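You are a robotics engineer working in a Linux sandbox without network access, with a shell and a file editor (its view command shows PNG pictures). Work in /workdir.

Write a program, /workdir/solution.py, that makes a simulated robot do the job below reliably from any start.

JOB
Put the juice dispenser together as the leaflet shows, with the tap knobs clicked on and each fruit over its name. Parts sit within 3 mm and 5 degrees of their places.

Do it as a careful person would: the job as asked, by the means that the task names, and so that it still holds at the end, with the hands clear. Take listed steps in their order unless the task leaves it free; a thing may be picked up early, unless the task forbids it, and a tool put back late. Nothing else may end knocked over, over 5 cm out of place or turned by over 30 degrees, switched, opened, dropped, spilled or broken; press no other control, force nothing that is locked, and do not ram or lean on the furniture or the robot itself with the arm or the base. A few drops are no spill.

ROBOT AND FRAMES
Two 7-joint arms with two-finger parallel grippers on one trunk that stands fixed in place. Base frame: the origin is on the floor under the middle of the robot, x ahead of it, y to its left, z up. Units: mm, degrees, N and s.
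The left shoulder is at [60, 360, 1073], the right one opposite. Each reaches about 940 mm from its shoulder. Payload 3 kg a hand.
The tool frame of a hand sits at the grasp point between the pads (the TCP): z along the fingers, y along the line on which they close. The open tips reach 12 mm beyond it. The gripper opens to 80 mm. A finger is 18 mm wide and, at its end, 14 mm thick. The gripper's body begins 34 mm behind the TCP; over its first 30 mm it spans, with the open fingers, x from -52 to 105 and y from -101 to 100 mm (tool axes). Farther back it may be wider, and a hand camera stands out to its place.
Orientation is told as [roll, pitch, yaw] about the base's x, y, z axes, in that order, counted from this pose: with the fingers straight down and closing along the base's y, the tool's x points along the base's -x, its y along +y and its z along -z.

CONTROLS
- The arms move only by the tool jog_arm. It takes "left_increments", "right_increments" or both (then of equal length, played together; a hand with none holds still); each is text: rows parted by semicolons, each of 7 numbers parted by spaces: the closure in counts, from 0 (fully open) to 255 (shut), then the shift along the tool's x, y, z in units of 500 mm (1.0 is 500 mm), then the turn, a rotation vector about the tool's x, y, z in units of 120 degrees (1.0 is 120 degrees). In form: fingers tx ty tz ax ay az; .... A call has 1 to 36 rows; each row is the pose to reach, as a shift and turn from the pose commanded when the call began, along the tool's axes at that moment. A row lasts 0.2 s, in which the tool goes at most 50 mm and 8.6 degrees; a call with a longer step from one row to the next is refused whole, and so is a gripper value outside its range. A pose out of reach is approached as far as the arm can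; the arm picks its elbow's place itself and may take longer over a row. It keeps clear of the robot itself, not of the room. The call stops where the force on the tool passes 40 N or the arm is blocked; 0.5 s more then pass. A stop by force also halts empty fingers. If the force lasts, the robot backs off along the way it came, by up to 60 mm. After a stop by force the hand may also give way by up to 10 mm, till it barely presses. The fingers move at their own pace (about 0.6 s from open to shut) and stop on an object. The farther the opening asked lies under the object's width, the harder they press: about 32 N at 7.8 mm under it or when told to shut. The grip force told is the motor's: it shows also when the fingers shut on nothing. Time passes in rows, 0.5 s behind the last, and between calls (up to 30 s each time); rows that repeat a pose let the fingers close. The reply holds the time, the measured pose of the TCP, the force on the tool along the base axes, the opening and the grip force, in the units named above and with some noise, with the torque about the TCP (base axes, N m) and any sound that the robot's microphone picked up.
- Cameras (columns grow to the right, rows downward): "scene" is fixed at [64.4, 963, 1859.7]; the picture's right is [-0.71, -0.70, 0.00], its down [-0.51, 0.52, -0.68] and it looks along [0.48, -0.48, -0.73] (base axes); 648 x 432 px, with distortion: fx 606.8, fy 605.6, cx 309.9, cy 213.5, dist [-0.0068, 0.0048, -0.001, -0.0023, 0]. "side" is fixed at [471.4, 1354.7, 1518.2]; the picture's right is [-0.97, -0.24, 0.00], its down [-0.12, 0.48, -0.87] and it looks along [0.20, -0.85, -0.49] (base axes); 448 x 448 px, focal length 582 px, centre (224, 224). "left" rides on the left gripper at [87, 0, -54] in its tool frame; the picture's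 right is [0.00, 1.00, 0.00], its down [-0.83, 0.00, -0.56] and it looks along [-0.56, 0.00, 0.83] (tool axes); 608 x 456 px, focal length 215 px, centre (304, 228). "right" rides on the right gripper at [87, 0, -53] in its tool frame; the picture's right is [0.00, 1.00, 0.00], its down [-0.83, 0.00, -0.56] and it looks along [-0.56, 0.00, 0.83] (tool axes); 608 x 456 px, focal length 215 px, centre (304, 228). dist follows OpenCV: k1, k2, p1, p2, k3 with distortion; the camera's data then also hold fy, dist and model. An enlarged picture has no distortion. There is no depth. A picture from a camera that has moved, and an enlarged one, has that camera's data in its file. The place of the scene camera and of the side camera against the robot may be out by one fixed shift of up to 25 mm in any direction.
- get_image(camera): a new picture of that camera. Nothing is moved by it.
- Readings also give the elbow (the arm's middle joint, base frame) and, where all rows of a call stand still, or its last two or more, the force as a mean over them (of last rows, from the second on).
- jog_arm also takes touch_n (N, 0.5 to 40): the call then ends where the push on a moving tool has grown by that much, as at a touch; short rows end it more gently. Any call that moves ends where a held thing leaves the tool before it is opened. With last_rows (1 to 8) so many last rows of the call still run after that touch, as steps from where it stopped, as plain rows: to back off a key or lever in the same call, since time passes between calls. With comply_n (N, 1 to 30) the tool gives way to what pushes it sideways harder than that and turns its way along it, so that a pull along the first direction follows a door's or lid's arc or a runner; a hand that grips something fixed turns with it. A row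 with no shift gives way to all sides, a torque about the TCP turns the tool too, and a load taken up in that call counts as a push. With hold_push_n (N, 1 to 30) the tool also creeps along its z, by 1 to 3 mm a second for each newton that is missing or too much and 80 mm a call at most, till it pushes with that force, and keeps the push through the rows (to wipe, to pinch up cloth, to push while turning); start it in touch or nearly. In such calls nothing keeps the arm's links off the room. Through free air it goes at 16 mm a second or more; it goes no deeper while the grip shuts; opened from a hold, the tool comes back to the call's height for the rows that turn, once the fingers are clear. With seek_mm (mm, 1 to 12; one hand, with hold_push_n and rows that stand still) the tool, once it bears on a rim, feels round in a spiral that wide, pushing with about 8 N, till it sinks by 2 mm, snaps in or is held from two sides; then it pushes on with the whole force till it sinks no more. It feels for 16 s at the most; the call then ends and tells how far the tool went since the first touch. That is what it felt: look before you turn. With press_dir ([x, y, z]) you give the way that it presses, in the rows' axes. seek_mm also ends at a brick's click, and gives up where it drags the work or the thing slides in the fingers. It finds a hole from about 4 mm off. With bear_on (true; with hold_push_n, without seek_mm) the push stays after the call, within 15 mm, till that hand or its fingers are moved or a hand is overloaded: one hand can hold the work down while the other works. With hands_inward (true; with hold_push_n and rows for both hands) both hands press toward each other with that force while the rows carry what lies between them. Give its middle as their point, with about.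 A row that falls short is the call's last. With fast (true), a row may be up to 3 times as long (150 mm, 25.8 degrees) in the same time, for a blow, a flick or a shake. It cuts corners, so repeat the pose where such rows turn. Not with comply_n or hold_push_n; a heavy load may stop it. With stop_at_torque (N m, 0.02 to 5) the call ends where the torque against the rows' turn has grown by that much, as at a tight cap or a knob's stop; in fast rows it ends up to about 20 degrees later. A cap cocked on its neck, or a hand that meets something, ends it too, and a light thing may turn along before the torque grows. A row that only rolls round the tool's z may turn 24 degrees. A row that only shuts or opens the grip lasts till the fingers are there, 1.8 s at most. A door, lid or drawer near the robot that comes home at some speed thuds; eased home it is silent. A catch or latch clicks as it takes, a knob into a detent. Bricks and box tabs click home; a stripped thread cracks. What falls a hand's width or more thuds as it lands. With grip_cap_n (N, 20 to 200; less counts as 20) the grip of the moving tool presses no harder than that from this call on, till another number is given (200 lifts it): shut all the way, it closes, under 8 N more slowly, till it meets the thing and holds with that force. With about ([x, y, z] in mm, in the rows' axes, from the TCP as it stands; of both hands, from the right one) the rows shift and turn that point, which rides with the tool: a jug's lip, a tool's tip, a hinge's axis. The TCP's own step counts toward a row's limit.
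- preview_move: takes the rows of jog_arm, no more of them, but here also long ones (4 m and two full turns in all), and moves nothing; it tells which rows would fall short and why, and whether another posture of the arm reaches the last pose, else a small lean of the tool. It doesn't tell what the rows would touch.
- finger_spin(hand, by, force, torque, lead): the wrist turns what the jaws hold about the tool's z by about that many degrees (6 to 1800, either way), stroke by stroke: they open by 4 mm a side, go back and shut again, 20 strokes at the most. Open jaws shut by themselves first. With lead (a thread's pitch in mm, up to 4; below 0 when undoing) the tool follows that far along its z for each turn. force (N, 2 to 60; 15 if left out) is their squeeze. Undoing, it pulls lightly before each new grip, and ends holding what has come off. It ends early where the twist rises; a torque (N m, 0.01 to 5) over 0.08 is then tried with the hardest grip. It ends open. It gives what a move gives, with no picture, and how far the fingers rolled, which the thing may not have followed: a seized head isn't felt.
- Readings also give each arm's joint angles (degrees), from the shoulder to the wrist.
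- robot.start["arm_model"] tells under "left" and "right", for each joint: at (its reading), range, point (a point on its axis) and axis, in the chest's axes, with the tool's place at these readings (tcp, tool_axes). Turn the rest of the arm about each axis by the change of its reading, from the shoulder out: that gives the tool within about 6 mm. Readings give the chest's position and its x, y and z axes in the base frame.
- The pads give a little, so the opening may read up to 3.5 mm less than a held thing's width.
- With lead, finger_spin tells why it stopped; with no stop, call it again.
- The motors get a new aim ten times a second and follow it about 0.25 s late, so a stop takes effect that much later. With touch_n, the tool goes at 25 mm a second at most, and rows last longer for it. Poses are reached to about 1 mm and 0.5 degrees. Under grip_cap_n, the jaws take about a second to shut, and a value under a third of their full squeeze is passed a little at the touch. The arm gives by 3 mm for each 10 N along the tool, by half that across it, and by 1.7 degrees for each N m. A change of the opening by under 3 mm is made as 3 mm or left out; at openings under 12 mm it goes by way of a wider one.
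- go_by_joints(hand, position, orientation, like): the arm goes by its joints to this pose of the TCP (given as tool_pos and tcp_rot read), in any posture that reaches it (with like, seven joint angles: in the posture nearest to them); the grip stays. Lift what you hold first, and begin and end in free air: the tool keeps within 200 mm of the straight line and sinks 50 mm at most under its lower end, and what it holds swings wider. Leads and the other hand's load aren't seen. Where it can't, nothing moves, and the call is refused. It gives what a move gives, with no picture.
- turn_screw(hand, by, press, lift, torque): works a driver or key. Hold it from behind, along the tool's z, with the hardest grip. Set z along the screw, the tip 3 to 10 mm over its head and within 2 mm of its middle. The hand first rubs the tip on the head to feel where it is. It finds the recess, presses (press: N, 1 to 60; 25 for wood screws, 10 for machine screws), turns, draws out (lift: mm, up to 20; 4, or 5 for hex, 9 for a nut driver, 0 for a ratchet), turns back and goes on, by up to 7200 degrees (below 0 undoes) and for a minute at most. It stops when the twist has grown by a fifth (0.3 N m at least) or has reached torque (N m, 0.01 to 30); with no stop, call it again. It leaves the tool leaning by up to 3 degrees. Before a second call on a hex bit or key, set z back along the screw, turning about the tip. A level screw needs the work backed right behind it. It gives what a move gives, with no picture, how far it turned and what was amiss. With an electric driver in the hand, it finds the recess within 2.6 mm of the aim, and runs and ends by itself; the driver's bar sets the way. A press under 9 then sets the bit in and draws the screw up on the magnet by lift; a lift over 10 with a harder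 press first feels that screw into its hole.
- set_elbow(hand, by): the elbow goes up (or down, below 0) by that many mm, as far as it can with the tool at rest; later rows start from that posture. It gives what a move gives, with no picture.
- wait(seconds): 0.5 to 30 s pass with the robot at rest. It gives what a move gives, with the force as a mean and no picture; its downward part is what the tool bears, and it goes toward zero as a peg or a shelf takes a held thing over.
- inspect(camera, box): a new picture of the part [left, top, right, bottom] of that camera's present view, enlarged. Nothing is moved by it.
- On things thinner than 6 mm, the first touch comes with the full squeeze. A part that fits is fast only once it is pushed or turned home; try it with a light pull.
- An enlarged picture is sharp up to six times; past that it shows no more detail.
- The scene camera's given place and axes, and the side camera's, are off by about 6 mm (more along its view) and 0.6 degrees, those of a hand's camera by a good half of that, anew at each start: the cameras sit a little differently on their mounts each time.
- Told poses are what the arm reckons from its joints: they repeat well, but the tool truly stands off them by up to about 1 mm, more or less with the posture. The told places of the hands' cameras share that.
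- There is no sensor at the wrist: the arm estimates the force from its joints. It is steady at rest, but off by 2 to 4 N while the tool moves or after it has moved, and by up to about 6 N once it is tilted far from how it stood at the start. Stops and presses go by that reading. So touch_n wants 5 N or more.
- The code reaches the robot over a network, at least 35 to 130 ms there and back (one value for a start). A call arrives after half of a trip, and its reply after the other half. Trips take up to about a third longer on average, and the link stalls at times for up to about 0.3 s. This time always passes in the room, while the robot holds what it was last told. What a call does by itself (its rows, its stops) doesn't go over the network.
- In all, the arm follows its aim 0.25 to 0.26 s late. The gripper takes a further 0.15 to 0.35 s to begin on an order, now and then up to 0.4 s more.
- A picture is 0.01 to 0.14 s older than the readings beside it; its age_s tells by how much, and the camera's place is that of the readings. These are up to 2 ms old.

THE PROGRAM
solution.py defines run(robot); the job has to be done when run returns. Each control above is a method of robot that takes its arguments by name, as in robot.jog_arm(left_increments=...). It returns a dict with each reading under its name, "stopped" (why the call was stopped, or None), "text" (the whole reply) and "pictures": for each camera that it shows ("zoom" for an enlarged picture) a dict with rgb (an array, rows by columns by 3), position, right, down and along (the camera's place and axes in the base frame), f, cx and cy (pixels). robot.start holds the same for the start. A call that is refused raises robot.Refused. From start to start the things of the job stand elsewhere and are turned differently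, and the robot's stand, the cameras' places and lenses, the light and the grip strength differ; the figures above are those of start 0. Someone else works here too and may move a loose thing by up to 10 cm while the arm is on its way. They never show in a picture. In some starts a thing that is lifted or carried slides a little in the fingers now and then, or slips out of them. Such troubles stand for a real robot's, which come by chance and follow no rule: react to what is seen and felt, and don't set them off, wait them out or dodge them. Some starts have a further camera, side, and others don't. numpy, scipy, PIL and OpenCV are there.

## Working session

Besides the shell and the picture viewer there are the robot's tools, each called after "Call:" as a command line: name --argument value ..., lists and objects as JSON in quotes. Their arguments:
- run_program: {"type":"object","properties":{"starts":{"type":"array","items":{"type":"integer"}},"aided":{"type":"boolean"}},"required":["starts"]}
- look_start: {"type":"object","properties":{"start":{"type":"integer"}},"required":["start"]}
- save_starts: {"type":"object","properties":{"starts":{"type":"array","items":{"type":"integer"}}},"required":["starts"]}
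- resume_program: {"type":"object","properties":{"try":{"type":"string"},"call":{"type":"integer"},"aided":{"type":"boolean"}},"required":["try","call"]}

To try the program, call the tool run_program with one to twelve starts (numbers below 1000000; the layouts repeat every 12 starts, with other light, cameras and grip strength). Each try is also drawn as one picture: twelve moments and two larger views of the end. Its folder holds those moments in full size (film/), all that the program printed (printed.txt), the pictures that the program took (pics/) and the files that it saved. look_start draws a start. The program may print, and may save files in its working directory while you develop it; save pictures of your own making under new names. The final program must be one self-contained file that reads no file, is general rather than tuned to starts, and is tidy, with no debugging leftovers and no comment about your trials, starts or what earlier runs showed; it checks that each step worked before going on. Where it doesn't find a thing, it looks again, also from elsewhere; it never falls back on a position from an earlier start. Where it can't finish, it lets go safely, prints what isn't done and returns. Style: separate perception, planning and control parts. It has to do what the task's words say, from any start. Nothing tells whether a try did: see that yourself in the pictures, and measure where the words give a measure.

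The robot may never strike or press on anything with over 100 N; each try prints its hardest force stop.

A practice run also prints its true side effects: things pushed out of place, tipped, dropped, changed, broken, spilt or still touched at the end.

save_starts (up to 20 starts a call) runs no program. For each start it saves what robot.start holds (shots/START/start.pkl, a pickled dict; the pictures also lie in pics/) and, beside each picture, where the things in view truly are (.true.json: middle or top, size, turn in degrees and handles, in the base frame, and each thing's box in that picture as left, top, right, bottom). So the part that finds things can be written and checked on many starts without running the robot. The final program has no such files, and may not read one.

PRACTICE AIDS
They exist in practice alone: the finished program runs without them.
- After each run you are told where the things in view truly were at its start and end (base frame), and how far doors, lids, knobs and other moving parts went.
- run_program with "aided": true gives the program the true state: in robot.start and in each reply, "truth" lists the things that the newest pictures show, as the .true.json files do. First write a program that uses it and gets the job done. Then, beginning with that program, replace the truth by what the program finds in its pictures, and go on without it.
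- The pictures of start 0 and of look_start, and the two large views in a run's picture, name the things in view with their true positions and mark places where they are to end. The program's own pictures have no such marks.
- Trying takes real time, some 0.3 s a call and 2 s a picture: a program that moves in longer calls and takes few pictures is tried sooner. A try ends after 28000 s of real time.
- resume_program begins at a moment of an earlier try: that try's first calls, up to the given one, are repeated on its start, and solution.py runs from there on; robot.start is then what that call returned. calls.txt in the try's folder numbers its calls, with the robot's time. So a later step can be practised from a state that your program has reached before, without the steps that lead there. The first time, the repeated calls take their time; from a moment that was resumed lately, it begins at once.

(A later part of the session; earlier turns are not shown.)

Call:
run_program --starts '[48,49,50,51,52,53,54,55,56,57,58,59]'

```text
start 48: the program ran to its end; ended at 1233 s after 712 calls; force stops 0; side effects: none; picture: runs/031_start48/film.png
truly, at the start (base frame, mm): drip pan middle [611.0, 303.0, 751.0], turned -87.0 degrees; drip grid middle [597.0, 377.0, 754.0], turned -91.0 degrees; bowl seal middle [592.0, 452.0, 746.0], turned -98.0 degrees; paddle bearing middle [697.0, 594.0, 748.0], turned -63.0 degrees; dispenser bowl middle [826.0, 340.0, 802.0], turned -90.0 degrees; stirring paddle middle [705.0, 503.0, 790.0], turned -95.0 degrees; bowl lid middle [843.0, 516.0, 756.0], turned -74.0 degrees; tap piston middle [713.0, 405.0, 769.0], turned -90.0 degrees; mango topper middle [757.0, -205.0, 787.0], turned -90.0 degrees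; drip pan middle [625.0, -101.0, 751.0], turned -108.0 degrees; drip grid middle [635.0, -201.0, 754.0], turned -76.0 degrees; bowl seal middle [645.0, -277.0, 746.0], turned -91.0 degrees; paddle bearing middle [640.0, -384.0, 748.0], turned -67.0 degrees; dispenser bowl middle [826.0, -140.0, 802.0], turned -90.0 degrees; stirring paddle middle [727.0, -309.0, 790.0], turned -94.0 degrees; bowl lid middle [852.0, -312.0, 756.0], turned -90.0 degrees
truly, at the end (base frame, mm): drip pan middle [660.0, 171.0, 757.0], turned -90.0 degrees; drip grid middle [661.0, 172.0, 764.0], turned -90.0 degrees; bowl seal middle [775.0, 172.0, 876.0], turned -113.0 degrees; paddle bearing middle [775.0, 171.0, 928.0], turned -74.0 degrees; dispenser bowl middle [750.0, 172.0, 932.0], turned -89.0 degrees; stirring paddle middle [776.0, 171.0, 939.0], turned -90.0 degrees; bowl lid middle [775.0, 172.0, 1004.0], turned -104.0 degrees; tap piston middle [680.0, 171.0, 908.0], turned -92.0 degrees; mango topper middle [775.0, 172.0, 1032.0], turned -75.0 degrees; drip pan middle [661.0, 27.0, 757.0], turned -90.0 degrees; drip grid middle [661.0, 28.0, 764.0], turned -90.0 degrees; bowl seal middle [775.0, 27.0, 876.0], turned -93.0 degrees; paddle bearing middle [775.0, 28.0, 928.0], turned -52.0 degrees; dispenser bowl middle [751.0, 28.0, 932.0], turned -91.0 degrees; stirring paddle middle [774.0, 27.0, 939.0], turned -90.0 degrees; bowl lid middle [774.0, 27.0, 1004.0], turned -60.0 degrees
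drip grid: it is no longer where it was

start 49: the program ran to its end; ended at 1184 s after 689 calls; force stops 0; side effects: none; picture: runs/031_start49/film.png
truly, at the start (base frame, mm): drip pan middle [635.0, 198.0, 751.0], turned -77.0 degrees; drip grid middle [619.0, 294.0, 754.0], turned -95.0 degrees; bowl seal middle [595.0, 380.0, 746.0], turned -91.0 degrees; paddle bearing middle [666.0, 347.0, 748.0], turned -111.0 degrees; dispenser bowl middle [826.0, 240.0, 802.0], turned -90.0 degrees; stirring paddle middle [729.0, 399.0, 790.0], turned -85.0 degrees; bowl lid middle [855.0, 407.0, 756.0], turned -89.0 degrees; tap piston middle [713.0, 305.0, 769.0], turned -90.0 degrees; mango topper middle [757.0, -305.0, 787.0], turned -90.0 degrees; drip pan middle [626.0, -194.0, 751.0], turned -113.0 degrees; drip grid middle [634.0, -292.0, 754.0], turned -78.0 degrees; bowl seal middle [652.0, -393.0, 746.0], turned -106.0 degrees; paddle bearing middle [594.0, -412.0, 748.0], turned -89.0 degrees; dispenser bowl middle [826.0, -240.0, 802.0], turned -90.0 degrees; stirring paddle middle [783.0, -391.0, 790.0], turned -70.0 degrees; bowl lid middle [927.0, -396.0, 756.0], turned -86.0 degrees
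truly, at the end (base frame, mm): drip pan middle [660.0, 71.0, 757.0], turned -90.0 degrees; drip grid middle [660.0, 72.0, 764.0], turned -90.0 degrees; bowl seal middle [775.0, 72.0, 877.0], turned -91.0 degrees; paddle bearing middle [775.0, 71.0, 928.0], turned -111.0 degrees; dispenser bowl middle [751.0, 72.0, 932.0], turned -89.0 degrees; stirring paddle middle [775.0, 71.0, 939.0], turned -90.0 degrees; bowl lid middle [775.0, 72.0, 1004.0], turned -104.0 degrees; tap piston middle [680.0, 70.0, 909.0], turned -91.0 degrees; mango topper middle [775.0, 72.0, 1032.0], turned -60.0 degrees; drip pan middle [660.0, -73.0, 757.0], turned -90.0 degrees; drip grid middle [660.0, -72.0, 764.0], turned -90.0 degrees; bowl seal middle [775.0, -72.0, 876.0], turned -107.0 degrees; dispenser bowl middle [752.0, -72.0, 932.0], turned -90.0 degrees; stirring paddle middle [775.0, -72.0, 939.0], turned 0.0 degrees; bowl lid middle [775.0, -72.0, 1004.0], turned -72.0 degrees; tap piston middle [681.0, -72.0, 908.0], turned -90.0 degrees

start 50: the program ran to its end; ended at 1186 s after 697 calls; force stops 0; side effects: none; picture: runs/031_start50/film.png
truly, at the start (base frame, mm): drip pan middle [626.0, 209.0, 751.0], turned -59.0 degrees; drip grid middle [606.0, 297.0, 754.0], turned -89.0 degrees; bowl seal middle [592.0, 389.0, 746.0], turned -78.0 degrees; paddle bearing middle [658.0, 463.0, 748.0], turned -78.0 degrees; dispenser bowl middle [826.0, 240.0, 802.0], turned -90.0 degrees; stirring paddle middle [702.0, 396.0, 790.0], turned -93.0 degrees; bowl lid middle [848.0, 424.0, 756.0], turned -101.0 degrees; tap piston middle [713.0, 305.0, 769.0], turned -90.0 degrees; mango topper middle [757.0, -305.0, 787.0], turned -90.0 degrees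; drip pan middle [630.0, -202.0, 751.0], turned -92.0 degrees; drip grid middle [629.0, -284.0, 754.0], turned -74.0 degrees; bowl seal middle [638.0, -380.0, 746.0], turned -99.0 degrees; paddle bearing middle [571.0, -360.0, 748.0], turned -121.0 degrees; dispenser bowl middle [826.0, -240.0, 802.0], turned -90.0 degrees; stirring paddle middle [733.0, -419.0, 790.0], turned -99.0 degrees; bowl lid middle [891.0, -397.0, 756.0], turned -103.0 degrees
truly, at the end (base frame, mm): drip pan middle [659.0, 71.0, 757.0], turned -90.0 degrees; drip grid middle [659.0, 72.0, 764.0], turned -90.0 degrees; bowl seal middle [775.0, 71.0, 876.0], turned -110.0 degrees; paddle bearing middle [775.0, 71.0, 928.0], turned -78.0 degrees; dispenser bowl middle [751.0, 72.0, 932.0], turned -89.0 degrees; stirring paddle middle [775.0, 71.0, 939.0], turned -90.0 degrees; bowl lid middle [775.0, 72.0, 1004.0], turned -116.0 degrees; tap piston middle [680.0, 70.0, 908.0], turned -91.0 degrees; mango topper middle [775.0, 71.0, 1032.0], turned -60.0 degrees; drip pan middle [661.0, -73.0, 757.0], turned -90.0 degrees; drip grid middle [661.0, -73.0, 764.0], turned -90.0 degrees; bowl seal middle [776.0, -72.0, 876.0], turned -100.0 degrees; dispenser bowl middle [751.0, -72.0, 932.0], turned -90.0 degrees; stirring paddle middle [776.0, -73.0, 939.0], turned -90.0 degrees; bowl lid middle [774.0, -73.0, 1004.0], turned -88.0 degrees; tap piston middle [680.0, -72.0, 908.0], turned -94.0 degrees
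drip pan: it is no longer where it was

start 51: the program ran to its end; ended at 1181 s after 705 calls; force stops 0; side effects: none; picture: runs/031_start51/film.png
truly, at the start (base frame, mm): drip pan middle [603.0, 318.0, 751.0], turned -83.0 degrees; drip grid middle [628.0, 399.0, 754.0], turned -88.0 degrees; bowl seal middle [600.0, 489.0, 746.0], turned -95.0 degrees; paddle bearing middle [612.0, 595.0, 748.0], turned -61.0 degrees; dispenser bowl middle [826.0, 340.0, 802.0], turned -90.0 degrees; stirring paddle middle [705.0, 519.0, 790.0], turned -84.0 degrees; bowl lid middle [842.0, 521.0, 756.0], turned -93.0 degrees; tap piston middle [713.0, 405.0, 769.0], turned -90.0 degrees; mango topper middle [757.0, -205.0, 787.0], turned -90.0 degrees; drip pan middle [623.0, -100.0, 751.0], turned -80.0 degrees; drip grid middle [613.0, -207.0, 754.0], turned -83.0 degrees; bowl seal middle [600.0, -290.0, 746.0], turned -81.0 degrees; paddle bearing middle [637.0, -372.0, 748.0], turned -126.0 degrees; dispenser bowl middle [826.0, -140.0, 802.0], turned -90.0 degrees; stirring paddle middle [704.0, -290.0, 790.0], turned -93.0 degrees; bowl lid middle [861.0, -317.0, 756.0], turned -105.0 degrees
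truly, at the end (base frame, mm): drip pan middle [660.0, 171.0, 757.0], turned -90.0 degrees; drip grid middle [660.0, 171.0, 764.0], turned -90.0 degrees; bowl seal middle [775.0, 172.0, 876.0], turned -94.0 degrees; paddle bearing middle [775.0, 171.0, 928.0], turned -63.0 degrees; dispenser bowl middle [751.0, 172.0, 932.0], turned -90.0 degrees; stirring paddle middle [775.0, 172.0, 939.0], turned -90.0 degrees; bowl lid middle [774.0, 171.0, 1004.0], turned -123.0 degrees; tap piston middle [680.0, 172.0, 908.0], turned -92.0 degrees; mango topper middle [774.0, 172.0, 1032.0], turned -75.0 degrees; drip pan middle [660.0, 28.0, 757.0], turned -90.0 degrees; drip grid middle [660.0, 28.0, 764.0], turned -90.0 degrees; bowl seal middle [776.0, 28.0, 876.0], turned -8.0 degrees; paddle bearing middle [775.0, 28.0, 928.0], turned -117.0 degrees; dispenser bowl middle [751.0, 28.0, 932.0], turned -90.0 degrees; stirring paddle middle [775.0, 28.0, 939.0], turned -90.0 degrees; bowl lid middle [774.0, 28.0, 1004.0], turned -75.0 degrees
bearing: it is no longer where it was

start 52: the program ran to its end; ended at 1185 s after 720 calls; force stops 0; side effects: none; picture: runs/031_start52/film.png
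truly, at the start (base frame, mm): drip pan middle [610.0, 217.0, 751.0], turned -109.0 degrees; drip grid middle [637.0, 304.0, 754.0], turned -96.0 degrees; bowl seal middle [615.0, 380.0, 746.0], turned -89.0 degrees; paddle bearing middle [744.0, 507.0, 748.0], turned -95.0 degrees; dispenser bowl middle [826.0, 240.0, 802.0], turned -90.0 degrees; stirring paddle middle [705.0, 439.0, 790.0], turned -85.0 degrees; bowl lid middle [854.0, 398.0, 756.0], turned -92.0 degrees; tap piston middle [713.0, 305.0, 769.0], turned -90.0 degrees; mango topper middle [757.0, -305.0, 787.0], turned -90.0 degrees; drip pan middle [611.0, -213.0, 751.0], turned -82.0 degrees; drip grid middle [626.0, -310.0, 754.0], turned -92.0 degrees; bowl seal middle [611.0, -397.0, 746.0], turned -84.0 degrees; paddle bearing middle [598.0, -472.0, 748.0], turned -119.0 degrees; dispenser bowl middle [826.0, -240.0, 802.0], turned -90.0 degrees; stirring paddle middle [710.0, -397.0, 790.0], turned -86.0 degrees; bowl lid middle [850.0, -422.0, 756.0], turned -76.0 degrees
truly, at the end (base frame, mm): drip pan middle [659.0, 71.0, 757.0], turned -90.0 degrees; drip grid middle [660.0, 72.0, 764.0], turned -90.0 degrees; bowl seal middle [775.0, 72.0, 876.0], turned -105.0 degrees; paddle bearing middle [775.0, 72.0, 928.0], turned -32.0 degrees; dispenser bowl middle [750.0, 72.0, 932.0], turned -89.0 degrees; stirring paddle middle [775.0, 73.0, 939.0], turned -90.0 degrees; bowl lid middle [774.0, 73.0, 1004.0], turned -106.0 degrees; tap piston middle [680.0, 71.0, 909.0], turned -89.0 degrees; mango topper middle [774.0, 73.0, 1032.0], turned -60.0 degrees; drip pan middle [660.0, -71.0, 757.0], turned -90.0 degrees; drip grid middle [661.0, -71.0, 764.0], turned -90.0 degrees;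 bowl seal middle [775.0, -72.0, 876.0], turned -23.0 degrees; paddle bearing middle [775.0, -72.0, 928.0], turned -88.0 degrees; dispenser bowl middle [751.0, -72.0, 932.0], turned -90.0 degrees; stirring paddle middle [776.0, -72.0, 939.0], turned -90.0 degrees; bowl lid middle [775.0, -71.0, 1004.0], turned -60.0 degrees
seal: things have been moved

start 53: the program ran to its end; ended at 1128 s after 673 calls; force stops 0; side effects: none; picture: runs/031_start53/film.png
truly, at the start (base frame, mm): drip pan middle [633.0, 312.0, 751.0], turned -90.0 degrees; drip grid middle [611.0, 389.0, 754.0], turned -86.0 degrees; bowl seal middle [602.0, 481.0, 746.0], turned -67.0 degrees; paddle bearing middle [597.0, 568.0, 748.0], turned -98.0 degrees; dispenser bowl middle [826.0, 340.0, 802.0], turned -90.0 degrees; stirring paddle middle [711.0, 512.0, 790.0], turned -80.0 degrees; bowl lid middle [841.0, 517.0, 756.0], turned -91.0 degrees; tap piston middle [713.0, 405.0, 769.0], turned -90.0 degrees; mango topper middle [757.0, -205.0, 787.0], turned -90.0 degrees; drip pan middle [602.0, -96.0, 751.0], turned -83.0 degrees; drip grid middle [622.0, -187.0, 754.0], turned -111.0 degrees; bowl seal middle [590.0, -267.0, 746.0], turned -87.0 degrees; paddle bearing middle [610.0, -324.0, 748.0], turned -77.0 degrees; dispenser bowl middle [826.0, -140.0, 802.0], turned -90.0 degrees; stirring paddle middle [716.0, -314.0, 790.0], turned -68.0 degrees; bowl lid middle [894.0, -328.0, 756.0], turned -76.0 degrees
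truly, at the end (base frame, mm): drip pan middle [659.0, 173.0, 757.0], turned -90.0 degrees; drip grid middle [659.0, 173.0, 764.0], turned -90.0 degrees; bowl seal middle [775.0, 172.0, 876.0], turned -67.0 degrees; paddle bearing middle [775.0, 172.0, 928.0], turned -117.0 degrees; dispenser bowl middle [750.0, 173.0, 932.0], turned -89.0 degrees; stirring paddle middle [775.0, 173.0, 939.0], turned -90.0 degrees; bowl lid middle [774.0, 174.0, 1004.0], turned -121.0 degrees; tap piston middle [679.0, 172.0, 908.0], turned -93.0 degrees; mango topper middle [773.0, 174.0, 1032.0], turned 0.0 degrees; drip pan middle [659.0, 28.0, 757.0], turned -90.0 degrees; drip grid middle [660.0, 28.0, 764.0], turned -90.0 degrees; bowl seal middle [775.0, 29.0, 876.0], turned -10.0 degrees; paddle bearing middle [775.0, 29.0, 928.0], turned -72.0 degrees; dispenser bowl middle [750.0, 29.0, 932.0], turned -90.0 degrees; stirring paddle middle [775.0, 28.0, 939.0], turned 1.0 degrees; bowl lid middle [774.0, 30.0, 1004.0], turned -46.0 degrees

start 54: the program ran to its end; ended at 1129 s after 678 calls; force stops 0; side effects: none; picture: runs/031_start54/film.png
truly, at the start (base frame, mm): drip pan middle [612.0, 320.0, 751.0], turned -89.0 degrees; drip grid middle [626.0, 403.0, 754.0], turned -73.0 degrees; bowl seal middle [593.0, 502.0, 746.0], turned -87.0 degrees; paddle bearing middle [688.0, 558.0, 748.0], turned -112.0 degrees; dispenser bowl middle [826.0, 340.0, 802.0], turned -90.0 degrees; stirring paddle middle [716.0, 492.0, 790.0], turned -91.0 degrees; bowl lid middle [881.0, 494.0, 756.0], turned -73.0 degrees; tap piston middle [713.0, 405.0, 769.0], turned -90.0 degrees; mango topper middle [757.0, -205.0, 787.0], turned -90.0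 degrees; drip pan middle [612.0, -103.0, 751.0], turned -109.0 degrees; drip grid middle [640.0, -188.0, 754.0], turned -94.0 degrees; bowl seal middle [607.0, -275.0, 746.0], turned -70.0 degrees; paddle bearing middle [655.0, -405.0, 748.0], turned -100.0 degrees; dispenser bowl middle [826.0, -140.0, 802.0], turned -90.0 degrees; stirring paddle middle [732.0, -318.0, 790.0], turned -80.0 degrees; bowl lid middle [911.0, -326.0, 756.0], turned -118.0 degrees
truly, at the end (base frame, mm): drip pan middle [660.0, 172.0, 757.0], turned -90.0 degrees; drip grid middle [660.0, 172.0, 764.0], turned -90.0 degrees; bowl seal middle [775.0, 171.0, 876.0], turned -88.0 degrees; paddle bearing middle [775.0, 172.0, 928.0], turned -117.0 degrees; dispenser bowl middle [751.0, 172.0, 932.0], turned -90.0 degrees; stirring paddle middle [775.0, 172.0, 939.0], turned -90.0 degrees; bowl lid middle [775.0, 172.0, 1004.0], turned -103.0 degrees; tap piston middle [680.0, 172.0, 908.0], turned -89.0 degrees; mango topper middle [775.0, 172.0, 1032.0], turned -75.0 degrees; drip pan middle [661.0, 27.0, 757.0], turned -90.0 degrees; drip grid middle [661.0, 28.0, 764.0], turned -90.0 degrees; bowl seal middle [775.0, 28.0, 877.0], turned -57.0 degrees; dispenser bowl middle [751.0, 28.0, 932.0], turned -91.0 degrees; stirring paddle middle [775.0, 29.0, 939.0], turned -90.0 degrees; bowl lid middle [774.0, 29.0, 1004.0], turned -88.0 degrees; tap piston middle [680.0, 29.0, 908.0], turned -105.0 degrees

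start 55: the program ran to its end; ended at 1330 s after 796 calls; force stops 0; side effects: none; picture: runs/031_start55/film.png
truly, at the start (base frame, mm): drip pan middle [619.0, 396.0, 751.0], turned -88.0 degrees; drip grid middle [633.0, 470.0, 754.0], turned -89.0 degrees; bowl seal middle [616.0, 547.0, 746.0], turned -107.0 degrees; paddle bearing middle [741.0, 707.0, 748.0], turned -122.0 degrees; dispenser bowl middle [826.0, 440.0, 802.0], turned -90.0 degrees; stirring paddle middle [712.0, 614.0, 790.0], turned -104.0 degrees; bowl lid middle [901.0, 613.0, 756.0], turned -94.0 degrees; tap piston middle [713.0, 505.0, 769.0], turned -90.0 degrees; mango topper middle [757.0, -105.0, 787.0], turned -90.0 degrees; drip pan middle [633.0, -9.0, 751.0], turned -90.0 degrees; drip grid middle [625.0, -81.0, 754.0], turned -88.0 degrees; bowl seal middle [611.0, -183.0, 746.0], turned -88.0 degrees; paddle bearing middle [598.0, -253.0, 748.0], turned -58.0 degrees; dispenser bowl middle [826.0, -40.0, 802.0], turned -90.0 degrees; stirring paddle middle [709.0, -203.0, 790.0], turned -72.0 degrees; bowl lid middle [877.0, -210.0, 756.0], turned -58.0 degrees
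truly, at the end (base frame, mm): drip pan middle [660.0, 271.0, 757.0], turned -90.0 degrees; drip grid middle [660.0, 272.0, 764.0], turned -90.0 degrees; bowl seal middle [776.0, 272.0, 876.0], turned -122.0 degrees; paddle bearing middle [775.0, 128.0, 928.0], turned -105.0 degrees; dispenser bowl middle [751.0, 272.0, 932.0], turned -90.0 degrees; stirring paddle middle [775.0, 272.0, 939.0], turned -90.0 degrees; bowl lid middle [774.0, 273.0, 1004.0], turned -110.0 degrees; tap piston middle [680.0, 272.0, 909.0], turned -88.0 degrees; mango topper middle [774.0, 273.0, 1032.0], turned -60.0 degrees; drip pan middle [659.0, 128.0, 757.0], turned -90.0 degrees; drip grid middle [659.0, 128.0, 764.0], turned -90.0 degrees; bowl seal middle [775.0, 128.0, 876.0], turned -60.0 degrees; paddle bearing middle [775.0, 272.0, 928.0], turned -3.0 degrees; dispenser bowl middle [751.0, 128.0, 932.0], turned -90.0 degrees; stirring paddle middle [775.0, 128.0, 939.0], turned 0.0 degrees; bowl lid middle [774.0, 128.0, 1004.0], turned -40.0 degrees
bearing: it slipped out of the fingers

start 56: the program ran to its end; ended at 1189 s after 691 calls; force stops 0; side effects: none; picture: runs/031_start56/film.png
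truly, at the start (base frame, mm): drip pan middle [616.0, 305.0, 751.0], turned -106.0 degrees; drip grid middle [631.0, 385.0, 754.0], turned -92.0 degrees; bowl seal middle [599.0, 498.0, 746.0], turned -99.0 degrees; paddle bearing middle [613.0, 597.0, 748.0], turned -65.0 degrees; dispenser bowl middle [826.0, 340.0, 802.0], turned -90.0 degrees; stirring paddle middle [707.0, 508.0, 790.0], turned -84.0 degrees; bowl lid middle [906.0, 523.0, 756.0], turned -102.0 degrees; tap piston middle [713.0, 405.0, 769.0], turned -90.0 degrees; mango topper middle [757.0, -205.0, 787.0], turned -90.0 degrees; drip pan middle [632.0, -112.0, 751.0], turned -111.0 degrees; drip grid middle [613.0, -205.0, 754.0], turned -103.0 degrees; bowl seal middle [610.0, -296.0, 746.0], turned -100.0 degrees; paddle bearing middle [714.0, -408.0, 748.0], turned -124.0 degrees; dispenser bowl middle [826.0, -140.0, 802.0], turned -90.0 degrees; stirring paddle middle [717.0, -320.0, 790.0], turned -78.0 degrees; bowl lid middle [894.0, -303.0, 756.0], turned -75.0 degrees
truly, at the end (base frame, mm): drip pan middle [660.0, 171.0, 757.0], turned -90.0 degrees; drip grid middle [661.0, 172.0, 764.0], turned -90.0 degrees; bowl seal middle [775.0, 171.0, 876.0], turned -130.0 degrees; paddle bearing middle [775.0, 171.0, 928.0], turned -66.0 degrees; dispenser bowl middle [750.0, 171.0, 932.0], turned -90.0 degrees; stirring paddle middle [775.0, 172.0, 939.0], turned -90.0 degrees; bowl lid middle [775.0, 172.0, 1004.0], turned -133.0 degrees; tap piston middle [679.0, 172.0, 908.0], turned -90.0 degrees; mango topper middle [774.0, 172.0, 1032.0], turned -76.0 degrees; drip pan middle [660.0, 28.0, 757.0], turned -90.0 degrees; drip grid middle [660.0, 28.0, 764.0], turned -90.0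 degrees; bowl seal middle [775.0, 28.0, 876.0], turned -84.0 degrees; paddle bearing middle [775.0, 28.0, 928.0], turned -124.0 degrees; dispenser bowl middle [750.0, 28.0, 932.0], turned -90.0 degrees; stirring paddle middle [776.0, 28.0, 939.0], turned -90.0 degrees; bowl lid middle [775.0, 28.0, 1004.0], turned -45.0 degrees

start 57: the program ran to its end; ended at 1253 s after 711 calls; force stops 0; side effects: none; picture: runs/031_start57/film.png
truly, at the start (base frame, mm): drip pan middle [634.0, 304.0, 751.0], turned -92.0 degrees; drip grid middle [599.0, 394.0, 754.0], turned -77.0 degrees; bowl seal middle [602.0, 496.0, 746.0], turned -84.0 degrees; paddle bearing middle [708.0, 591.0, 748.0], turned -105.0 degrees; dispenser bowl middle [826.0, 340.0, 802.0], turned -90.0 degrees; stirring paddle middle [700.0, 491.0, 790.0], turned -95.0 degrees; bowl lid middle [862.0, 544.0, 756.0], turned -97.0 degrees; tap piston middle [713.0, 405.0, 769.0], turned -90.0 degrees; mango topper middle [757.0, -205.0, 787.0], turned -90.0 degrees; drip pan middle [616.0, -127.0, 751.0], turned -84.0 degrees; drip grid middle [626.0, -212.0, 754.0], turned -83.0 degrees; bowl seal middle [606.0, -286.0, 746.0], turned -85.0 degrees; paddle bearing middle [734.0, -395.0, 748.0], turned -91.0 degrees; dispenser bowl middle [826.0, -140.0, 802.0], turned -90.0 degrees; stirring paddle middle [754.0, -295.0, 790.0], turned -83.0 degrees; bowl lid middle [888.0, -318.0, 756.0], turned -88.0 degrees
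truly, at the end (base frame, mm): drip pan middle [660.0, 171.0, 757.0], turned -90.0 degrees; drip grid middle [660.0, 172.0, 764.0], turned -90.0 degrees; bowl seal middle [775.0, 171.0, 876.0], turned -113.0 degrees; paddle bearing middle [775.0, 171.0, 928.0], turned -105.0 degrees; dispenser bowl middle [751.0, 172.0, 932.0], turned -90.0 degrees; stirring paddle middle [775.0, 171.0, 939.0], turned -90.0 degrees; bowl lid middle [775.0, 171.0, 1004.0], turned -127.0 degrees; tap piston middle [681.0, 172.0, 908.0], turned -90.0 degrees; mango topper middle [774.0, 171.0, 1032.0], turned -75.0 degrees; drip pan middle [660.0, 28.0, 757.0], turned -90.0 degrees; drip grid middle [660.0, 28.0, 764.0], turned -90.0 degrees; bowl seal middle [775.0, 28.0, 877.0], turned 18.0 degrees; paddle bearing middle [775.0, 27.0, 928.0], turned -76.0 degrees; dispenser bowl middle [750.0, 27.0, 932.0], turned -89.0 degrees; stirring paddle middle [775.0, 27.0, 939.0], turned -90.0 degrees; bowl lid middle [774.0, 27.0, 1004.0], turned -59.0 degrees

start 58: the program ran to its end; ended at 1341 s after 812 calls; force stops 0; side effects: none; picture: runs/031_start58/film.png
truly, at the start (base frame, mm): drip pan middle [635.0, 192.0, 751.0], turned -93.0 degrees; drip grid middle [631.0, 269.0, 754.0], turned -88.0 degrees; bowl seal middle [611.0, 355.0, 746.0], turned -92.0 degrees; paddle bearing middle [574.0, 436.0, 748.0], turned -58.0 degrees; dispenser bowl middle [826.0, 240.0, 802.0], turned -90.0 degrees; stirring paddle middle [704.0, 432.0, 790.0], turned -85.0 degrees; bowl lid middle [873.0, 413.0, 756.0], turned -101.0 degrees; tap piston middle [713.0, 305.0, 769.0], turned -90.0 degrees; mango topper middle [757.0, -305.0, 787.0], turned -90.0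 degrees; drip pan middle [633.0, -229.0, 751.0], turned -90.0 degrees; drip grid middle [637.0, -312.0, 754.0], turned -90.0 degrees; bowl seal middle [597.0, -392.0, 746.0], turned -84.0 degrees; paddle bearing middle [674.0, -366.0, 748.0], turned -121.0 degrees; dispenser bowl middle [826.0, -240.0, 802.0], turned -90.0 degrees; stirring paddle middle [714.0, -441.0, 790.0], turned -84.0 degrees; bowl lid middle [844.0, -431.0, 756.0], turned -94.0 degrees
truly, at the end (base frame, mm): drip pan middle [659.0, 72.0, 757.0], turned -90.0 degrees; drip grid middle [658.0, 72.0, 764.0], turned -90.0 degrees; bowl seal middle [775.0, 72.0, 876.0], turned -90.0 degrees; paddle bearing middle [775.0, 72.0, 928.0], turned -75.0 degrees; dispenser bowl middle [750.0, 73.0, 932.0], turned -90.0 degrees; stirring paddle middle [775.0, 72.0, 939.0], turned -90.0 degrees; bowl lid middle [775.0, 73.0, 1004.0], turned -115.0 degrees; tap piston middle [679.0, 73.0, 908.0], turned -99.0 degrees; mango topper middle [775.0, 74.0, 1032.0], turned -60.0 degrees; drip pan middle [660.0, -72.0, 757.0], turned -90.0 degrees; drip grid middle [660.0, -73.0, 764.0], turned -90.0 degrees; bowl seal middle [775.0, -72.0, 876.0], turned -65.0 degrees; paddle bearing middle [775.0, -72.0, 928.0], turned -132.0 degrees; dispenser bowl middle [751.0, -72.0, 932.0], turned -90.0 degrees; stirring paddle middle [775.0, -71.0, 939.0], turned 0.0 degrees; bowl lid middle [775.0, -71.0, 1004.0], turned -63.0 degrees
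drip grid: it slipped out of the fingers
drip grid: it is no longer where it was
seal: it slipped out of the fingers
piston: it slipped out of the fingers

start 59: the program ran to its end; ended at 1171 s after 684 calls; force stops 0; side effects: none; picture: runs/031_start59/film.png
truly, at the start (base frame, mm): drip pan middle [599.0, 293.0, 751.0], turned -86.0 degrees; drip grid middle [599.0, 405.0, 754.0], turned -99.0 degrees; bowl seal middle [622.0, 486.0, 746.0], turned -72.0 degrees; paddle bearing middle [613.0, 544.0, 748.0], turned -99.0 degrees; dispenser bowl middle [826.0, 340.0, 802.0], turned -90.0 degrees; stirring paddle middle [721.0, 531.0, 790.0], turned -64.0 degrees; bowl lid middle [851.0, 531.0, 756.0], turned -92.0 degrees; tap piston middle [713.0, 405.0, 769.0], turned -90.0 degrees; mango topper middle [757.0, -205.0, 787.0], turned -90.0 degrees; drip pan middle [638.0, -90.0, 751.0], turned -91.0 degrees; drip grid middle [632.0, -187.0, 754.0], turned -105.0 degrees; bowl seal middle [593.0, -280.0, 746.0], turned -86.0 degrees; paddle bearing middle [688.0, -246.0, 748.0], turned -101.0 degrees; dispenser bowl middle [826.0, -140.0, 802.0], turned -90.0 degrees; stirring paddle middle [722.0, -325.0, 790.0], turned -106.0 degrees; bowl lid middle [855.0, -322.0, 756.0], turned -90.0 degrees
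truly, at the end (base frame, mm): drip pan middle [659.0, 171.0, 757.0], turned -90.0 degrees; drip grid middle [659.0, 172.0, 764.0], turned -90.0 degrees; bowl seal middle [775.0, 172.0, 876.0], turned -102.0 degrees; paddle bearing middle [775.0, 172.0, 928.0], turned -99.0 degrees; dispenser bowl middle [751.0, 172.0, 932.0], turned -89.0 degrees; stirring paddle middle [775.0, 172.0, 939.0], turned -90.0 degrees; bowl lid middle [774.0, 173.0, 1004.0], turned -123.0 degrees; tap piston middle [680.0, 171.0, 908.0], turned -90.0 degrees; mango topper middle [774.0, 172.0, 1032.0], turned -75.0 degrees; drip pan middle [660.0, 29.0, 757.0], turned -90.0 degrees; drip grid middle [661.0, 28.0, 764.0], turned -90.0 degrees; bowl seal middle [775.0, 28.0, 876.0], turned 17.0 degrees; paddle bearing middle [775.0, 28.0, 928.0], turned -159.0 degrees; dispenser bowl middle [750.0, 28.0, 932.0], turned -90.0 degrees; stirring paddle middle [775.0, 28.0, 939.0], turned -90.0 degrees; bowl lid middle [774.0, 28.0, 1004.0], turned -60.0 degrees
```

```bash
cd /workdir && cp -r dev/src dev/src_031 && cp solution.py dev/solution_031.py && cat dev/ends.py && python3 dev/ends.py 031; ls runs/031_start48 runs/031_start48/film
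```

```text
# ends.py RUN : the last two pictures (knobs; lids and fruit) of each try
import sys,glob
from PIL import Image,ImageDraw
R=sorted(sum((glob.glob(f'/workdir/runs/{r}_*') for r in sys.argv[1:]),[]));w,h=266,200
M=Image.new('RGB',(w*6,h*((len(R)+2)//3)))
for k,r in enumerate(R):
    P=sorted(glob.glob(r+'/pics/*.png'))[-2:]
    for j,p in enumerate(P):
        im=Image.open(p).convert('RGB').resize((w,h),Image.LANCZOS);ImageDraw.Draw(im).text((3,3),r.split('start')[-1],fill=(255,255,255));M.paste(im,((k%3*2+j)*w,k//3*h))
M.save('/tmp/m.png')
runs/031_start48:
calls.txt
film
film.png
pics
printed.txt
solution.py

runs/031_start48/film:
00_0s.png
01_52s.png
02_90s.png
03_132s.png
04_192s.png
05_279s.png
06_430s.png
07_593s.png
08_781s.png
09_922s.png
10_1077s.png
11_1233s.png
```

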